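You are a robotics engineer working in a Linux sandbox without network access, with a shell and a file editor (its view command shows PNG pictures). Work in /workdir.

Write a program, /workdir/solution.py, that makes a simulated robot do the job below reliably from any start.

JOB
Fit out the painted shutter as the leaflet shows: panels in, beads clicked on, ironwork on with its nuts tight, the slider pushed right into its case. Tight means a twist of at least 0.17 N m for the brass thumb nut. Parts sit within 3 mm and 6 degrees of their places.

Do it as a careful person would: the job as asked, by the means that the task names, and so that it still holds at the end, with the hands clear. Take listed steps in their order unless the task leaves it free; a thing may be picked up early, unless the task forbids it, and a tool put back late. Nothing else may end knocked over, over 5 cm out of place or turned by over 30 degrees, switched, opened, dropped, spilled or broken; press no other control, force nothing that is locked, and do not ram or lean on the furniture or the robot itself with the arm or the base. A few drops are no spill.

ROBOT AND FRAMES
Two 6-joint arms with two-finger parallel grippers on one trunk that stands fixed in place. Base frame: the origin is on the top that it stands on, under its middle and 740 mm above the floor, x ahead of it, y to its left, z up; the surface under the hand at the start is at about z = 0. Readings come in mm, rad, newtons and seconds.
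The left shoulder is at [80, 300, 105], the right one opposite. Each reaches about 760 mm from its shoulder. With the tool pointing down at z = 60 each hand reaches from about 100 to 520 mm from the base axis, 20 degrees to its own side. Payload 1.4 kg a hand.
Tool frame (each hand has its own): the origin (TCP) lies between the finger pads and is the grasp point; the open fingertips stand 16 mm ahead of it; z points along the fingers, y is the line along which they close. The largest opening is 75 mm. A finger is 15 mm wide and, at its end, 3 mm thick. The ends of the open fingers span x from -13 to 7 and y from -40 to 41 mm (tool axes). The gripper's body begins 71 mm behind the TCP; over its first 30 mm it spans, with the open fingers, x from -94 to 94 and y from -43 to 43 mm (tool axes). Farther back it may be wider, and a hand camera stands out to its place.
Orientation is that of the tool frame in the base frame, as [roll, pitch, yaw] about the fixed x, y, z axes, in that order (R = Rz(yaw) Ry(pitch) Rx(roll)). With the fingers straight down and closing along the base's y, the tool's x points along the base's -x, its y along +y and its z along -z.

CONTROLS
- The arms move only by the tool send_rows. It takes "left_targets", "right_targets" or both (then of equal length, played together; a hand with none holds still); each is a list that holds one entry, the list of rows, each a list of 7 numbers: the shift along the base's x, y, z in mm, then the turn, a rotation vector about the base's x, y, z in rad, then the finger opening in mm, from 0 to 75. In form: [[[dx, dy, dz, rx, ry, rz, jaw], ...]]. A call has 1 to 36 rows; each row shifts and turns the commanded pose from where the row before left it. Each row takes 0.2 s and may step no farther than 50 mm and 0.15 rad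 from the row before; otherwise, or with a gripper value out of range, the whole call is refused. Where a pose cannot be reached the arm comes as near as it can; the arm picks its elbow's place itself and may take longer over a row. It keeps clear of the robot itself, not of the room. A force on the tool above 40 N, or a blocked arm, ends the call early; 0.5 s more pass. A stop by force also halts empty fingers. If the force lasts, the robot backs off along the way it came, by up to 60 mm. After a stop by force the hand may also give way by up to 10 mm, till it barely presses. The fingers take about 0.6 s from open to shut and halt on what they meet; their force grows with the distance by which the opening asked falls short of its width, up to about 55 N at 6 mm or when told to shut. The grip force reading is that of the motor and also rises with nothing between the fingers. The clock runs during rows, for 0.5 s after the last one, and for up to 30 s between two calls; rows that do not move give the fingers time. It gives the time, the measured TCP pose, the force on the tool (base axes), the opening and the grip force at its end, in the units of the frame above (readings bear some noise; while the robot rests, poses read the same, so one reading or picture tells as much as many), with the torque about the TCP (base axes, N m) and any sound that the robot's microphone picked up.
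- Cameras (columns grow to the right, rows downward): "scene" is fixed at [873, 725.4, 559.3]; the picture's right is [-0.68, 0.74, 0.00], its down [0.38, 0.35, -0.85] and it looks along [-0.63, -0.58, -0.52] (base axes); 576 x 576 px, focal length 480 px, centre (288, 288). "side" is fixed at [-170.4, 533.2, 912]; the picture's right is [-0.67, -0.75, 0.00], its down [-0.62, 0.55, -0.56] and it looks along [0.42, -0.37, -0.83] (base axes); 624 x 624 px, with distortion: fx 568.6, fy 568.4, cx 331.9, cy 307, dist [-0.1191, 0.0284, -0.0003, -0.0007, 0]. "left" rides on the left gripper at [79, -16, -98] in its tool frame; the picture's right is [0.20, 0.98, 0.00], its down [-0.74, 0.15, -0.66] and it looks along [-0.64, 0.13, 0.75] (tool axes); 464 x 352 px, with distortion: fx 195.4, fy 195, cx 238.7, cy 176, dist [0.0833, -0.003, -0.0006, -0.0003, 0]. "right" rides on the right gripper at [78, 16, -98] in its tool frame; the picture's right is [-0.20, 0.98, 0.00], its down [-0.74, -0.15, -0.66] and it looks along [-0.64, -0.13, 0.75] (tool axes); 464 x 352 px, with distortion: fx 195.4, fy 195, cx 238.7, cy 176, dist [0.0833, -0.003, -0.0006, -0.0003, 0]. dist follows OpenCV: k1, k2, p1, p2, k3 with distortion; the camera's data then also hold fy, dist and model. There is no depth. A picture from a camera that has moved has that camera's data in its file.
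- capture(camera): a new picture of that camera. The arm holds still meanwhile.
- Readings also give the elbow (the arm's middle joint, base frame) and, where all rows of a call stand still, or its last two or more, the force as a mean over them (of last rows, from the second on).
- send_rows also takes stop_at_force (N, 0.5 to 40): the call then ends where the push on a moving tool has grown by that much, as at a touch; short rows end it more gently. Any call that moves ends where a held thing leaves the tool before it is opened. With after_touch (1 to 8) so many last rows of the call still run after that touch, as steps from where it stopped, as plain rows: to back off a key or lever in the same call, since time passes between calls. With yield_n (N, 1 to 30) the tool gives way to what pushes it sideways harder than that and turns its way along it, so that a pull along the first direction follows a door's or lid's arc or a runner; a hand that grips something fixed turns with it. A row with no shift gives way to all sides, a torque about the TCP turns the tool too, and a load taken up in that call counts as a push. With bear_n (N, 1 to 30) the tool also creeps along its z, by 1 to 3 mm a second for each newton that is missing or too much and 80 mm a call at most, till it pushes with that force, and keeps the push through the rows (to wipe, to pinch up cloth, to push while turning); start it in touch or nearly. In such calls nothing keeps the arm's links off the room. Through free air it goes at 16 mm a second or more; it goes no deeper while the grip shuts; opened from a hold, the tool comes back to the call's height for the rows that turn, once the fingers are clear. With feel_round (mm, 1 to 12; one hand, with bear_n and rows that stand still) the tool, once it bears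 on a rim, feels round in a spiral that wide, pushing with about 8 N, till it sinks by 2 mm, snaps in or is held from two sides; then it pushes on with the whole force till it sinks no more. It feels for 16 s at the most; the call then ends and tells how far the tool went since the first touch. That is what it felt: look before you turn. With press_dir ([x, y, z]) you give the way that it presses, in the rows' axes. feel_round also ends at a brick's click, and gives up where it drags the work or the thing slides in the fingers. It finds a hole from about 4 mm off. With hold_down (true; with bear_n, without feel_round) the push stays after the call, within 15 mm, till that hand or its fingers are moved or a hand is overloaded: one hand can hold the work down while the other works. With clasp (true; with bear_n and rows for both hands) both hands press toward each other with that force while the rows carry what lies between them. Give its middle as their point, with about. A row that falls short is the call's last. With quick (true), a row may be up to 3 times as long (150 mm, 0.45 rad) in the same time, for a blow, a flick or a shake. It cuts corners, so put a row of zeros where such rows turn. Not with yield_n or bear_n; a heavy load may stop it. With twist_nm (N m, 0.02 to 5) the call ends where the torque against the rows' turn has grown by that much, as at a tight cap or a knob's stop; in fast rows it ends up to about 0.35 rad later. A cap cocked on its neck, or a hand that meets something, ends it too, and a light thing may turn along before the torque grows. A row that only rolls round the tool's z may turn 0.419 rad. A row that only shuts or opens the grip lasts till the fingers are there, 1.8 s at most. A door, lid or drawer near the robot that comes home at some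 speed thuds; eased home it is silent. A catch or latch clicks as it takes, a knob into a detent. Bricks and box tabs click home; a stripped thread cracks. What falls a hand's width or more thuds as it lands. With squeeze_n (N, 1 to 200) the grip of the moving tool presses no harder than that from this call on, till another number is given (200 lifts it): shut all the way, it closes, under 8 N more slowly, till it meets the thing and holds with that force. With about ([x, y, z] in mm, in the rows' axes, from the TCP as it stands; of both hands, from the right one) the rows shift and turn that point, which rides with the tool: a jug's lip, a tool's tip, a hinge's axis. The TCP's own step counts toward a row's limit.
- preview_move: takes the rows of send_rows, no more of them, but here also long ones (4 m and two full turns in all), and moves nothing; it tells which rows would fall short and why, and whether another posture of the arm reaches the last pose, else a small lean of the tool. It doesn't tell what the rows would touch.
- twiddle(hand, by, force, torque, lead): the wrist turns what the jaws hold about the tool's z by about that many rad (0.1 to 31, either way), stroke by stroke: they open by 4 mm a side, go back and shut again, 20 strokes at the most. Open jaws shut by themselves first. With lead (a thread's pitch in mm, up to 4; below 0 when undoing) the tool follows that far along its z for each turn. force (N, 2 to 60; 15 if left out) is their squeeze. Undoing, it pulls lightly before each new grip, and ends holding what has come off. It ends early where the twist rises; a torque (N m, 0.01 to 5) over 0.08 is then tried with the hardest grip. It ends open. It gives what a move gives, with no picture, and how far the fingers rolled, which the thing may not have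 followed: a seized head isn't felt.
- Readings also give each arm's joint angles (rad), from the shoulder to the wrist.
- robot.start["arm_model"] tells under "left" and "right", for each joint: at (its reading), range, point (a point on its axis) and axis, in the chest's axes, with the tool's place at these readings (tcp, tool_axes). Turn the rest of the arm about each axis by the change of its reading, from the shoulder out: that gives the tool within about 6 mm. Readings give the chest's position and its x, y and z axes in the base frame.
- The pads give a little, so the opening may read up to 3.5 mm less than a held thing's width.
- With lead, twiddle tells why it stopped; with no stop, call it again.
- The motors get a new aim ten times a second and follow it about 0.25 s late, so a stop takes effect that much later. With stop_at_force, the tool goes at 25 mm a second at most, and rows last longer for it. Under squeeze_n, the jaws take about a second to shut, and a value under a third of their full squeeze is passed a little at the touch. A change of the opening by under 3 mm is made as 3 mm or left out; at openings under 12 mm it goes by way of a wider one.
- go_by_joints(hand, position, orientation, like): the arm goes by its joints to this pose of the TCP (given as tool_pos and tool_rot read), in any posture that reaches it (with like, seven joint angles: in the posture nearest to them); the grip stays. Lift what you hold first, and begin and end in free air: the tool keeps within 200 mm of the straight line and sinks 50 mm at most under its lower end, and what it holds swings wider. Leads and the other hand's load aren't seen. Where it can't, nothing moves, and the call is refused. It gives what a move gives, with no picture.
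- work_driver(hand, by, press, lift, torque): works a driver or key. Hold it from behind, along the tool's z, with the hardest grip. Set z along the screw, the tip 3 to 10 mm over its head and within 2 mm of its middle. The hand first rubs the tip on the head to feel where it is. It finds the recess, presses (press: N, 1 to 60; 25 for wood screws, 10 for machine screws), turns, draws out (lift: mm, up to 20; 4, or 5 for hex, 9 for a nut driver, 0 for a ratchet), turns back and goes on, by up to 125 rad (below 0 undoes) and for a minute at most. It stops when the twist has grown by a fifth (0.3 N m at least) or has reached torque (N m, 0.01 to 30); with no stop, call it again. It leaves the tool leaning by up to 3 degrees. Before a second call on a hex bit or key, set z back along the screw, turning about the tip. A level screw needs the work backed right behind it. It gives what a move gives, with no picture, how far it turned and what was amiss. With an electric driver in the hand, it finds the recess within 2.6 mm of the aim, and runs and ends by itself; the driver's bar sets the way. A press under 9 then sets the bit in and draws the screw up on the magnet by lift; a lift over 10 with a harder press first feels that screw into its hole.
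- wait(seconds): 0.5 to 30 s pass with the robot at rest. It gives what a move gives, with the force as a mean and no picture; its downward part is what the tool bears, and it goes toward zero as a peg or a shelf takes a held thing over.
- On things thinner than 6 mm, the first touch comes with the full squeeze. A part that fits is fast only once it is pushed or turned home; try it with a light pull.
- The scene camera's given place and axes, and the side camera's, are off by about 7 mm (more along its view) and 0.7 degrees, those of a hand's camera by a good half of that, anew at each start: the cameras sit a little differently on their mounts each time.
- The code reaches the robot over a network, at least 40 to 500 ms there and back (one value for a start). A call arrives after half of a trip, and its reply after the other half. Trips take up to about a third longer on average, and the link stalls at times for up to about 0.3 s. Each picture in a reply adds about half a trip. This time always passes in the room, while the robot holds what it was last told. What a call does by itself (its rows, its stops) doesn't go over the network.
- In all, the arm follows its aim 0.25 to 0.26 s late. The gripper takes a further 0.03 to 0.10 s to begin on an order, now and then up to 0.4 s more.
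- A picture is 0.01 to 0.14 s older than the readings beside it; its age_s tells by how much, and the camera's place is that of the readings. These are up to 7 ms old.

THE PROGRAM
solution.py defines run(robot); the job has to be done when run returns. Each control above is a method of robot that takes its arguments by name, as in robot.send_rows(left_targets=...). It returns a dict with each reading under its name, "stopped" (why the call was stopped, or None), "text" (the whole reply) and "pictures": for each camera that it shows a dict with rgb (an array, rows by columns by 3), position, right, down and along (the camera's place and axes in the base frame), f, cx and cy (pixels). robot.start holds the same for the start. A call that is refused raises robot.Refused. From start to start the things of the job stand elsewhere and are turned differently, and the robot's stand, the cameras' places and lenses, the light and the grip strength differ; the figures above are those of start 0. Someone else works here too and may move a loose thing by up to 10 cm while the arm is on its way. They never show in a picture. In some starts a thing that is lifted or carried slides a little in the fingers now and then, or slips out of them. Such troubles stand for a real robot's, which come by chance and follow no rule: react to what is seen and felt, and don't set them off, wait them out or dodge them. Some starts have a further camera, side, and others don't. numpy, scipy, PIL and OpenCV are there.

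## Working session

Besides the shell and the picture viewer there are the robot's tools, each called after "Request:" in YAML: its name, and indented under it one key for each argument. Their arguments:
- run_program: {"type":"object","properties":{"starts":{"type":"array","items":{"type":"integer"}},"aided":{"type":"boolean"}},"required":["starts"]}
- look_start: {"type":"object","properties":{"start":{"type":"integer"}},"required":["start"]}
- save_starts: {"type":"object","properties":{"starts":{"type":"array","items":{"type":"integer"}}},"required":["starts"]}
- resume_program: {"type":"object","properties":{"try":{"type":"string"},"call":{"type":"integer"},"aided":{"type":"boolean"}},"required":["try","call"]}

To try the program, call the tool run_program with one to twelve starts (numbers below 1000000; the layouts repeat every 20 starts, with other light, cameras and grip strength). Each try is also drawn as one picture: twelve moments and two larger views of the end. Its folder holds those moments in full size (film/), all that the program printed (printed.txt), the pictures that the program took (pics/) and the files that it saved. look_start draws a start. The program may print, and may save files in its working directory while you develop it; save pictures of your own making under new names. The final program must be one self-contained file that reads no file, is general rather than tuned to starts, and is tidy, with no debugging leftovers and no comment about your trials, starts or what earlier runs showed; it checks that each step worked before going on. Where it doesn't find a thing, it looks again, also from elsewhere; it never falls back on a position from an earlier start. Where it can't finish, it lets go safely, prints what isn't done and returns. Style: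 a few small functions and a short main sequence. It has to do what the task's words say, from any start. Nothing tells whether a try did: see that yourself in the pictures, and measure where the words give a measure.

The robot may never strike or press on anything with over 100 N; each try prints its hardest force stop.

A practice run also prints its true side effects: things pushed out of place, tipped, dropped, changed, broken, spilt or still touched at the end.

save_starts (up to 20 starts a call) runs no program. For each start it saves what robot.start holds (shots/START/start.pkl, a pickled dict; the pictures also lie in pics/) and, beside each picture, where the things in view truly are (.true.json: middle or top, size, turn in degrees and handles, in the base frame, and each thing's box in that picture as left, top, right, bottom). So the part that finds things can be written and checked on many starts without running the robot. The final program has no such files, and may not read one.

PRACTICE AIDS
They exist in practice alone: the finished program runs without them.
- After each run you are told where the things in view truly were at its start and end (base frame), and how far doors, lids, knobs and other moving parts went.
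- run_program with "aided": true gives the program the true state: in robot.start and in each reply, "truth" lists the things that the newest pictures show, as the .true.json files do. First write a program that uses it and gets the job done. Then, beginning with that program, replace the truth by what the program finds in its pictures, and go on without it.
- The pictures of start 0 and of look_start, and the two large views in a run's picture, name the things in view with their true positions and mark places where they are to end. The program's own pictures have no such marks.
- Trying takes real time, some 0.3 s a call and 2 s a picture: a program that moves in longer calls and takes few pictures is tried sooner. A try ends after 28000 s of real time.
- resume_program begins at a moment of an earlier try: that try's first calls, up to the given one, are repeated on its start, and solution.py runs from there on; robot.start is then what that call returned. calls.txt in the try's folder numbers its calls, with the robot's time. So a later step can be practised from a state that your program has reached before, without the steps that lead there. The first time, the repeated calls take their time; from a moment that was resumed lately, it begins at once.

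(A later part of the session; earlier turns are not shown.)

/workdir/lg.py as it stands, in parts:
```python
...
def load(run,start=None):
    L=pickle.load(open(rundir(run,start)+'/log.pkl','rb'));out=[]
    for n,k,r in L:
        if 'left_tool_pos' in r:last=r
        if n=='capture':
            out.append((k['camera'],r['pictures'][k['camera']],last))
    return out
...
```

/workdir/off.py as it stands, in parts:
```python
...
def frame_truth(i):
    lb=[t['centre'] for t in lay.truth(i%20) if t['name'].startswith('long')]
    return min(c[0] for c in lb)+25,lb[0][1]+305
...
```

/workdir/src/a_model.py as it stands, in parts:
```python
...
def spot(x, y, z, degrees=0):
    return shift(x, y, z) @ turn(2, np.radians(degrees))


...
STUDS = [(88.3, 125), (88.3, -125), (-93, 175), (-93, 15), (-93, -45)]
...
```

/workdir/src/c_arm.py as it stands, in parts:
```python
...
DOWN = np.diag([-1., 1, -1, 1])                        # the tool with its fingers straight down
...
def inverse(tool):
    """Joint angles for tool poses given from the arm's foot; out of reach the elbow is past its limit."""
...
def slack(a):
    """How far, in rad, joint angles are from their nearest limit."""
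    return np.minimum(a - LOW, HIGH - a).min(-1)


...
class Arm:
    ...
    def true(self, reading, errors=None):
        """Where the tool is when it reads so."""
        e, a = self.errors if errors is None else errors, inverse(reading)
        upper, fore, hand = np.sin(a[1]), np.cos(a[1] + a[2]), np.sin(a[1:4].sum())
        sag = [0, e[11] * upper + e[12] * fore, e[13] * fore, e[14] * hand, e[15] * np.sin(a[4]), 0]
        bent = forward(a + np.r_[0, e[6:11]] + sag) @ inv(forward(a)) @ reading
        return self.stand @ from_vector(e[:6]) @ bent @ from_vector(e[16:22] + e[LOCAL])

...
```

View /workdir/v/a.png

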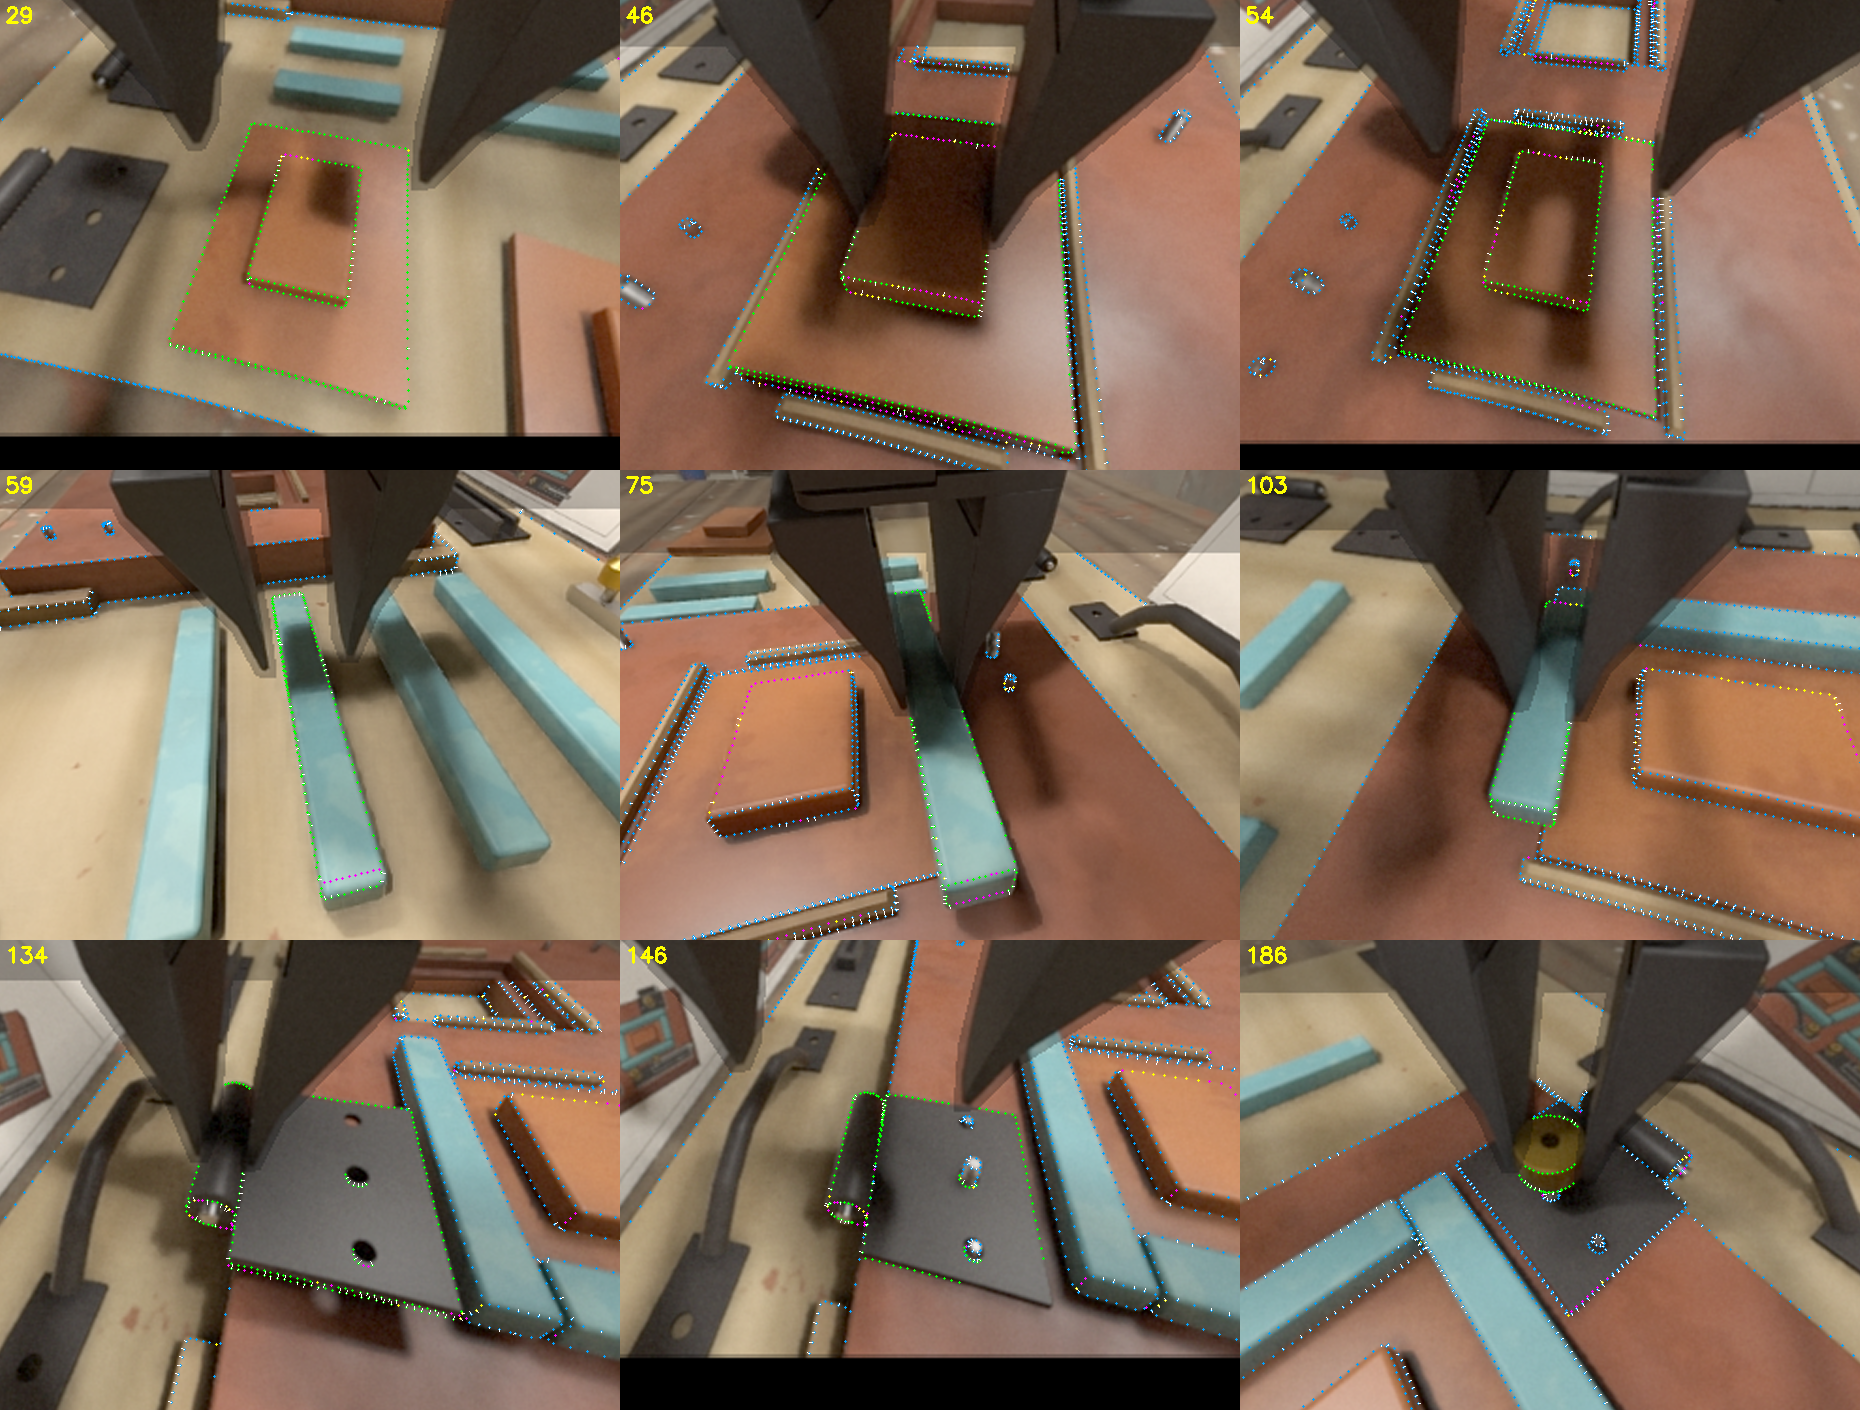

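```bash
cd /workdir && python - <<'E'
import json,glob,cv2,numpy as np
t=[]
for st in (2,19,5,3):
    for f in sorted(glob.glob(f'shots/{st}/pics/*.true.json')):
        J=json.load(open(f))
        for th in J['things']:
            if th['tilt'] and th['name'].startswith('short'):
                im=cv2.imread(f.replace('.true.json','.png'));c=json.load(open(f.replace('.true.json','.json')))
                c=c.get('camera',c) if isinstance(c.get('camera'),dict) else c
                p=np.array(th['centre'])-c['position'];z=p@c['along'];cx,cy=c['cx']+c['f']*(p@c['right'])/z,c['cy']+c['f']*(p@c['down'])/z;s=3
                c=cv2.warpAffine(im,np.array([[s,0,150-s*cx],[0,s,120-s*cy]]),(300,240),flags=cv2.INTER_CUBIC)
                c=(255*(c/255.)**.65).astype(np.uint8);cv2.putText(c,f'{st} '+f.split('_')[-1][:5],(5,20),0,.6,(0,255,255),2);t.append(c)
while len(t)%4:t.append(t[0]*0)
cv2.imwrite('v/b.png',np.vstack([np.hstack(t[k:k+4]) for k in range(0,len(t),4)]));print(len(t))
E
```

```text
16
```

View /workdir/v/b.png

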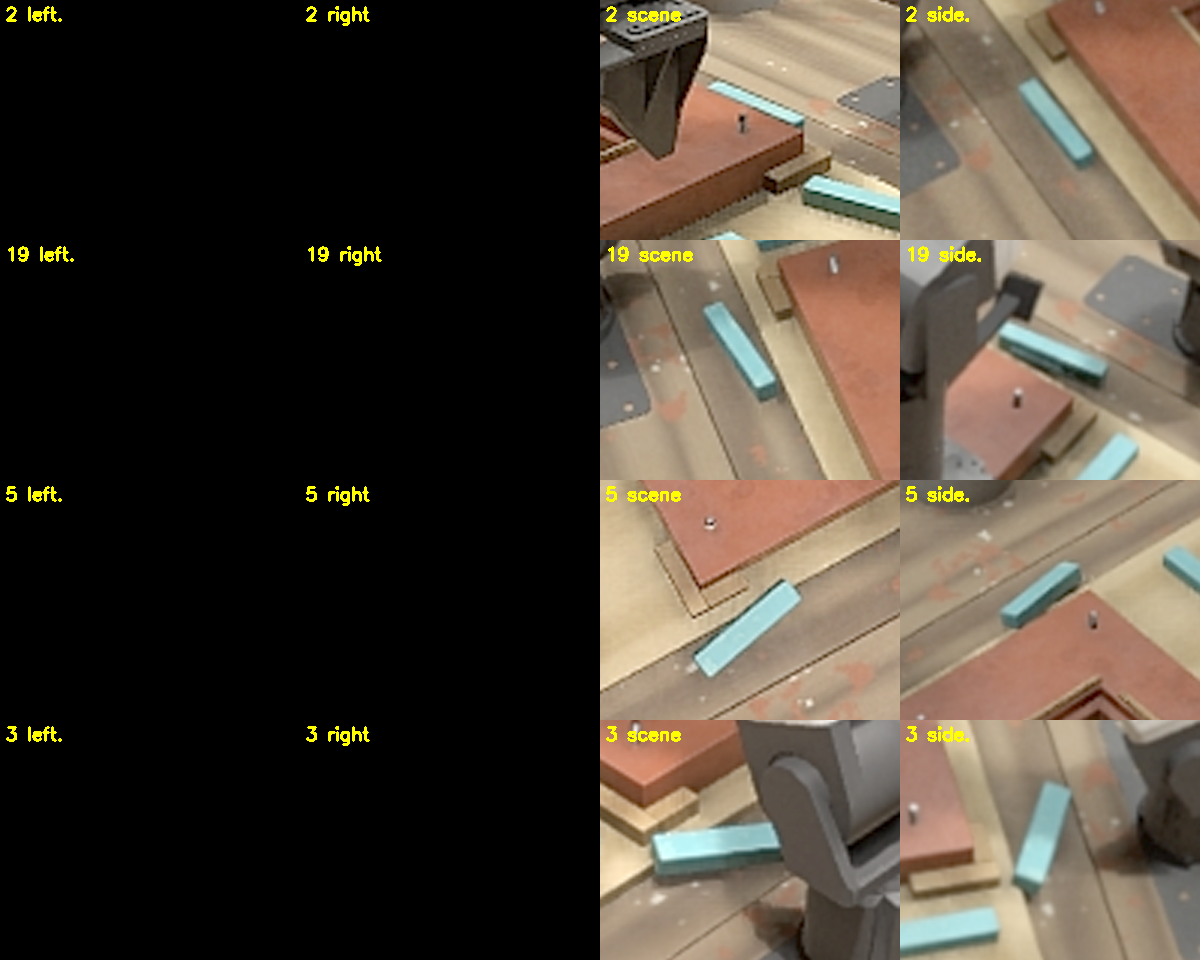

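```bash
cd /workdir && python - <<'E'
from off import *
L=pickle.load(open('runs/006_start4/log.pkl','rb'))
for n in (77,194):
    r=L[n][2];print(L[n][0],{k:v for k,v in L[n][1].items() if 'targ' not in k},{k:v for k,v in r.items() if k not in('text','pictures') and not k.startswith(('right','left','chest'))})
for n in (189,190,192,193,194): r=L[n][2];print(n,r['left_joint angles'],r['left_tool_pos'],r['left_moment'])
for z in (64,70,85):
  for r in (400,420,440,460,480):
    s=[slack(inverse(spot(r,0,z,h)@DOWN)) for h in range(0,121,15)]
    print(z,r,np.round(np.array(s)*100))
print(inverse(spot(400,0,70,30)@DOWN))
for i in range(20):
    fx,fy=frame_truth(i);print(i,[int(min(np.hypot(fx+x-60,fy+y-s) for s in(300,-300))) for x,y in STUDS],end=' ')
E
```

```text
send_rows {'bear_n': 28, 'feel_round': 3, 'press_dir': [0, 0, -1]} {'stopped': 'stopped in row 3 (right hand): it sank and bears again, or is held from two sides; the commanded pose is now the measured one', 'time_s': 145.8, 'the right tool went since the first touch': [0.2, 0.3, -1.6], 'heard': 'snap', 'stopped in row 3 (right hand)': 'it sank and bears again, or is held from two sides; the commanded pose is now the measured one'}
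twiddle {'hand': 'left', 'by': 31, 'force': 20, 'torque': 0.25, 'lead': 1} {'stopped': 'the twist at the wrist rose to the torque asked for', 'time_s': 495.3, 'fingers rolled': 4.835, 'strokes': 4}
189 [0.454, 0.621, 0.0, 1.215, 1.286, 1.597, 1.154] [415.0, 86.9, 71.6] [-0.22, -0.23, 0.05]
190 [0.449, 0.611, 0.0, 1.241, 1.262, 1.592, 1.147] [415.6, 88.5, 69.6] [0.22, 0.16, 0.07]
192 [0.658, 0.564, 0.0, 1.314, 1.265, 1.592, -1.545] [414.8, 86.2, 71.9] [-0.02, 0.03, 0.01]
193 [0.654, 0.571, 0.0, 1.304, 1.267, 1.585, -1.501] [414.8, 86.3, 72.1] [0.02, 0.03, 0.0]
194 [0.489, 0.763, 0.0, 0.997, 1.4, 1.592, 0.621] [415.8, 85.9, 69.2] [-0.02, -0.03, -0.05]
64 400 [20. 20. 21. 23. 26. 28. 31. 32.  5.]
64 420 [12. 12. 14. 17. 20. 23. 26. 29.  4.]
64 440 [-0.  1.  4.  8. 12. 16. 20. 24.  4.]
64 460 [-33. -33. -33.  -9.   0.   7.  13.  17.   3.]
64 480 [-33. -33. -33. -33. -33. -12.   1.   8.   3.]
70 400 [17. 18. 19. 21. 23. 26. 28. 31.  5.]
70 420 [ 9. 10. 11. 14. 17. 21. 24. 27.  4.]
70 440 [-4. -2.  1.  5.  9. 14. 18. 21.  4.]
70 460 [-33. -33. -33. -18.  -3.   4.  10.  15.   3.]
70 480 [-33. -33. -33. -33. -33. -25.  -2.   6.   3.]
85 400 [11. 11. 13. 15. 17. 20. 23. 25.  5.]
85 420 [ 2.  3.  5.  8. 11. 14. 18. 21.  4.]
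85 440 [-15. -13.  -8.  -3.   2.   7.  12.  15.   4.]
85 460 [-33. -33. -33. -33. -14.  -4.   3.   8.   3.]
85 480 [-33. -33. -33. -33. -33. -33. -12.  -2.   3.]
[ 0.1  0.7 -0.4 -0.2 -0.   0.5]
0 [371, 428, 184, 280, 329] 1 [389, 402, 205, 321, 321] 2 [371, 428, 184, 280, 329] 3 [360, 458, 174, 243, 288] 4 [412, 381, 236, 329, 280] 5 [402, 360, 296, 191, 175] 6 [371, 428, 184, 280, 329] 7 [389, 402, 205, 321, 321] 8 [360, 458, 174, 243, 288] 9 [371, 428, 184, 280, 329] 10 [412, 381, 236, 329, 280] 11 [305, 401, 130, 172, 218] 12 [412, 381, 236, 329, 280] 13 [412, 381, 236, 329, 280] 14 [371, 428, 184, 280, 329] 15 [311, 421, 124, 210, 261] 16 [389, 402, 205, 321, 321] 17 [402, 360, 296, 191, 175] 18 [360, 458, 174, 243, 288] 19 [371, 428, 184, 280, 329] 
```

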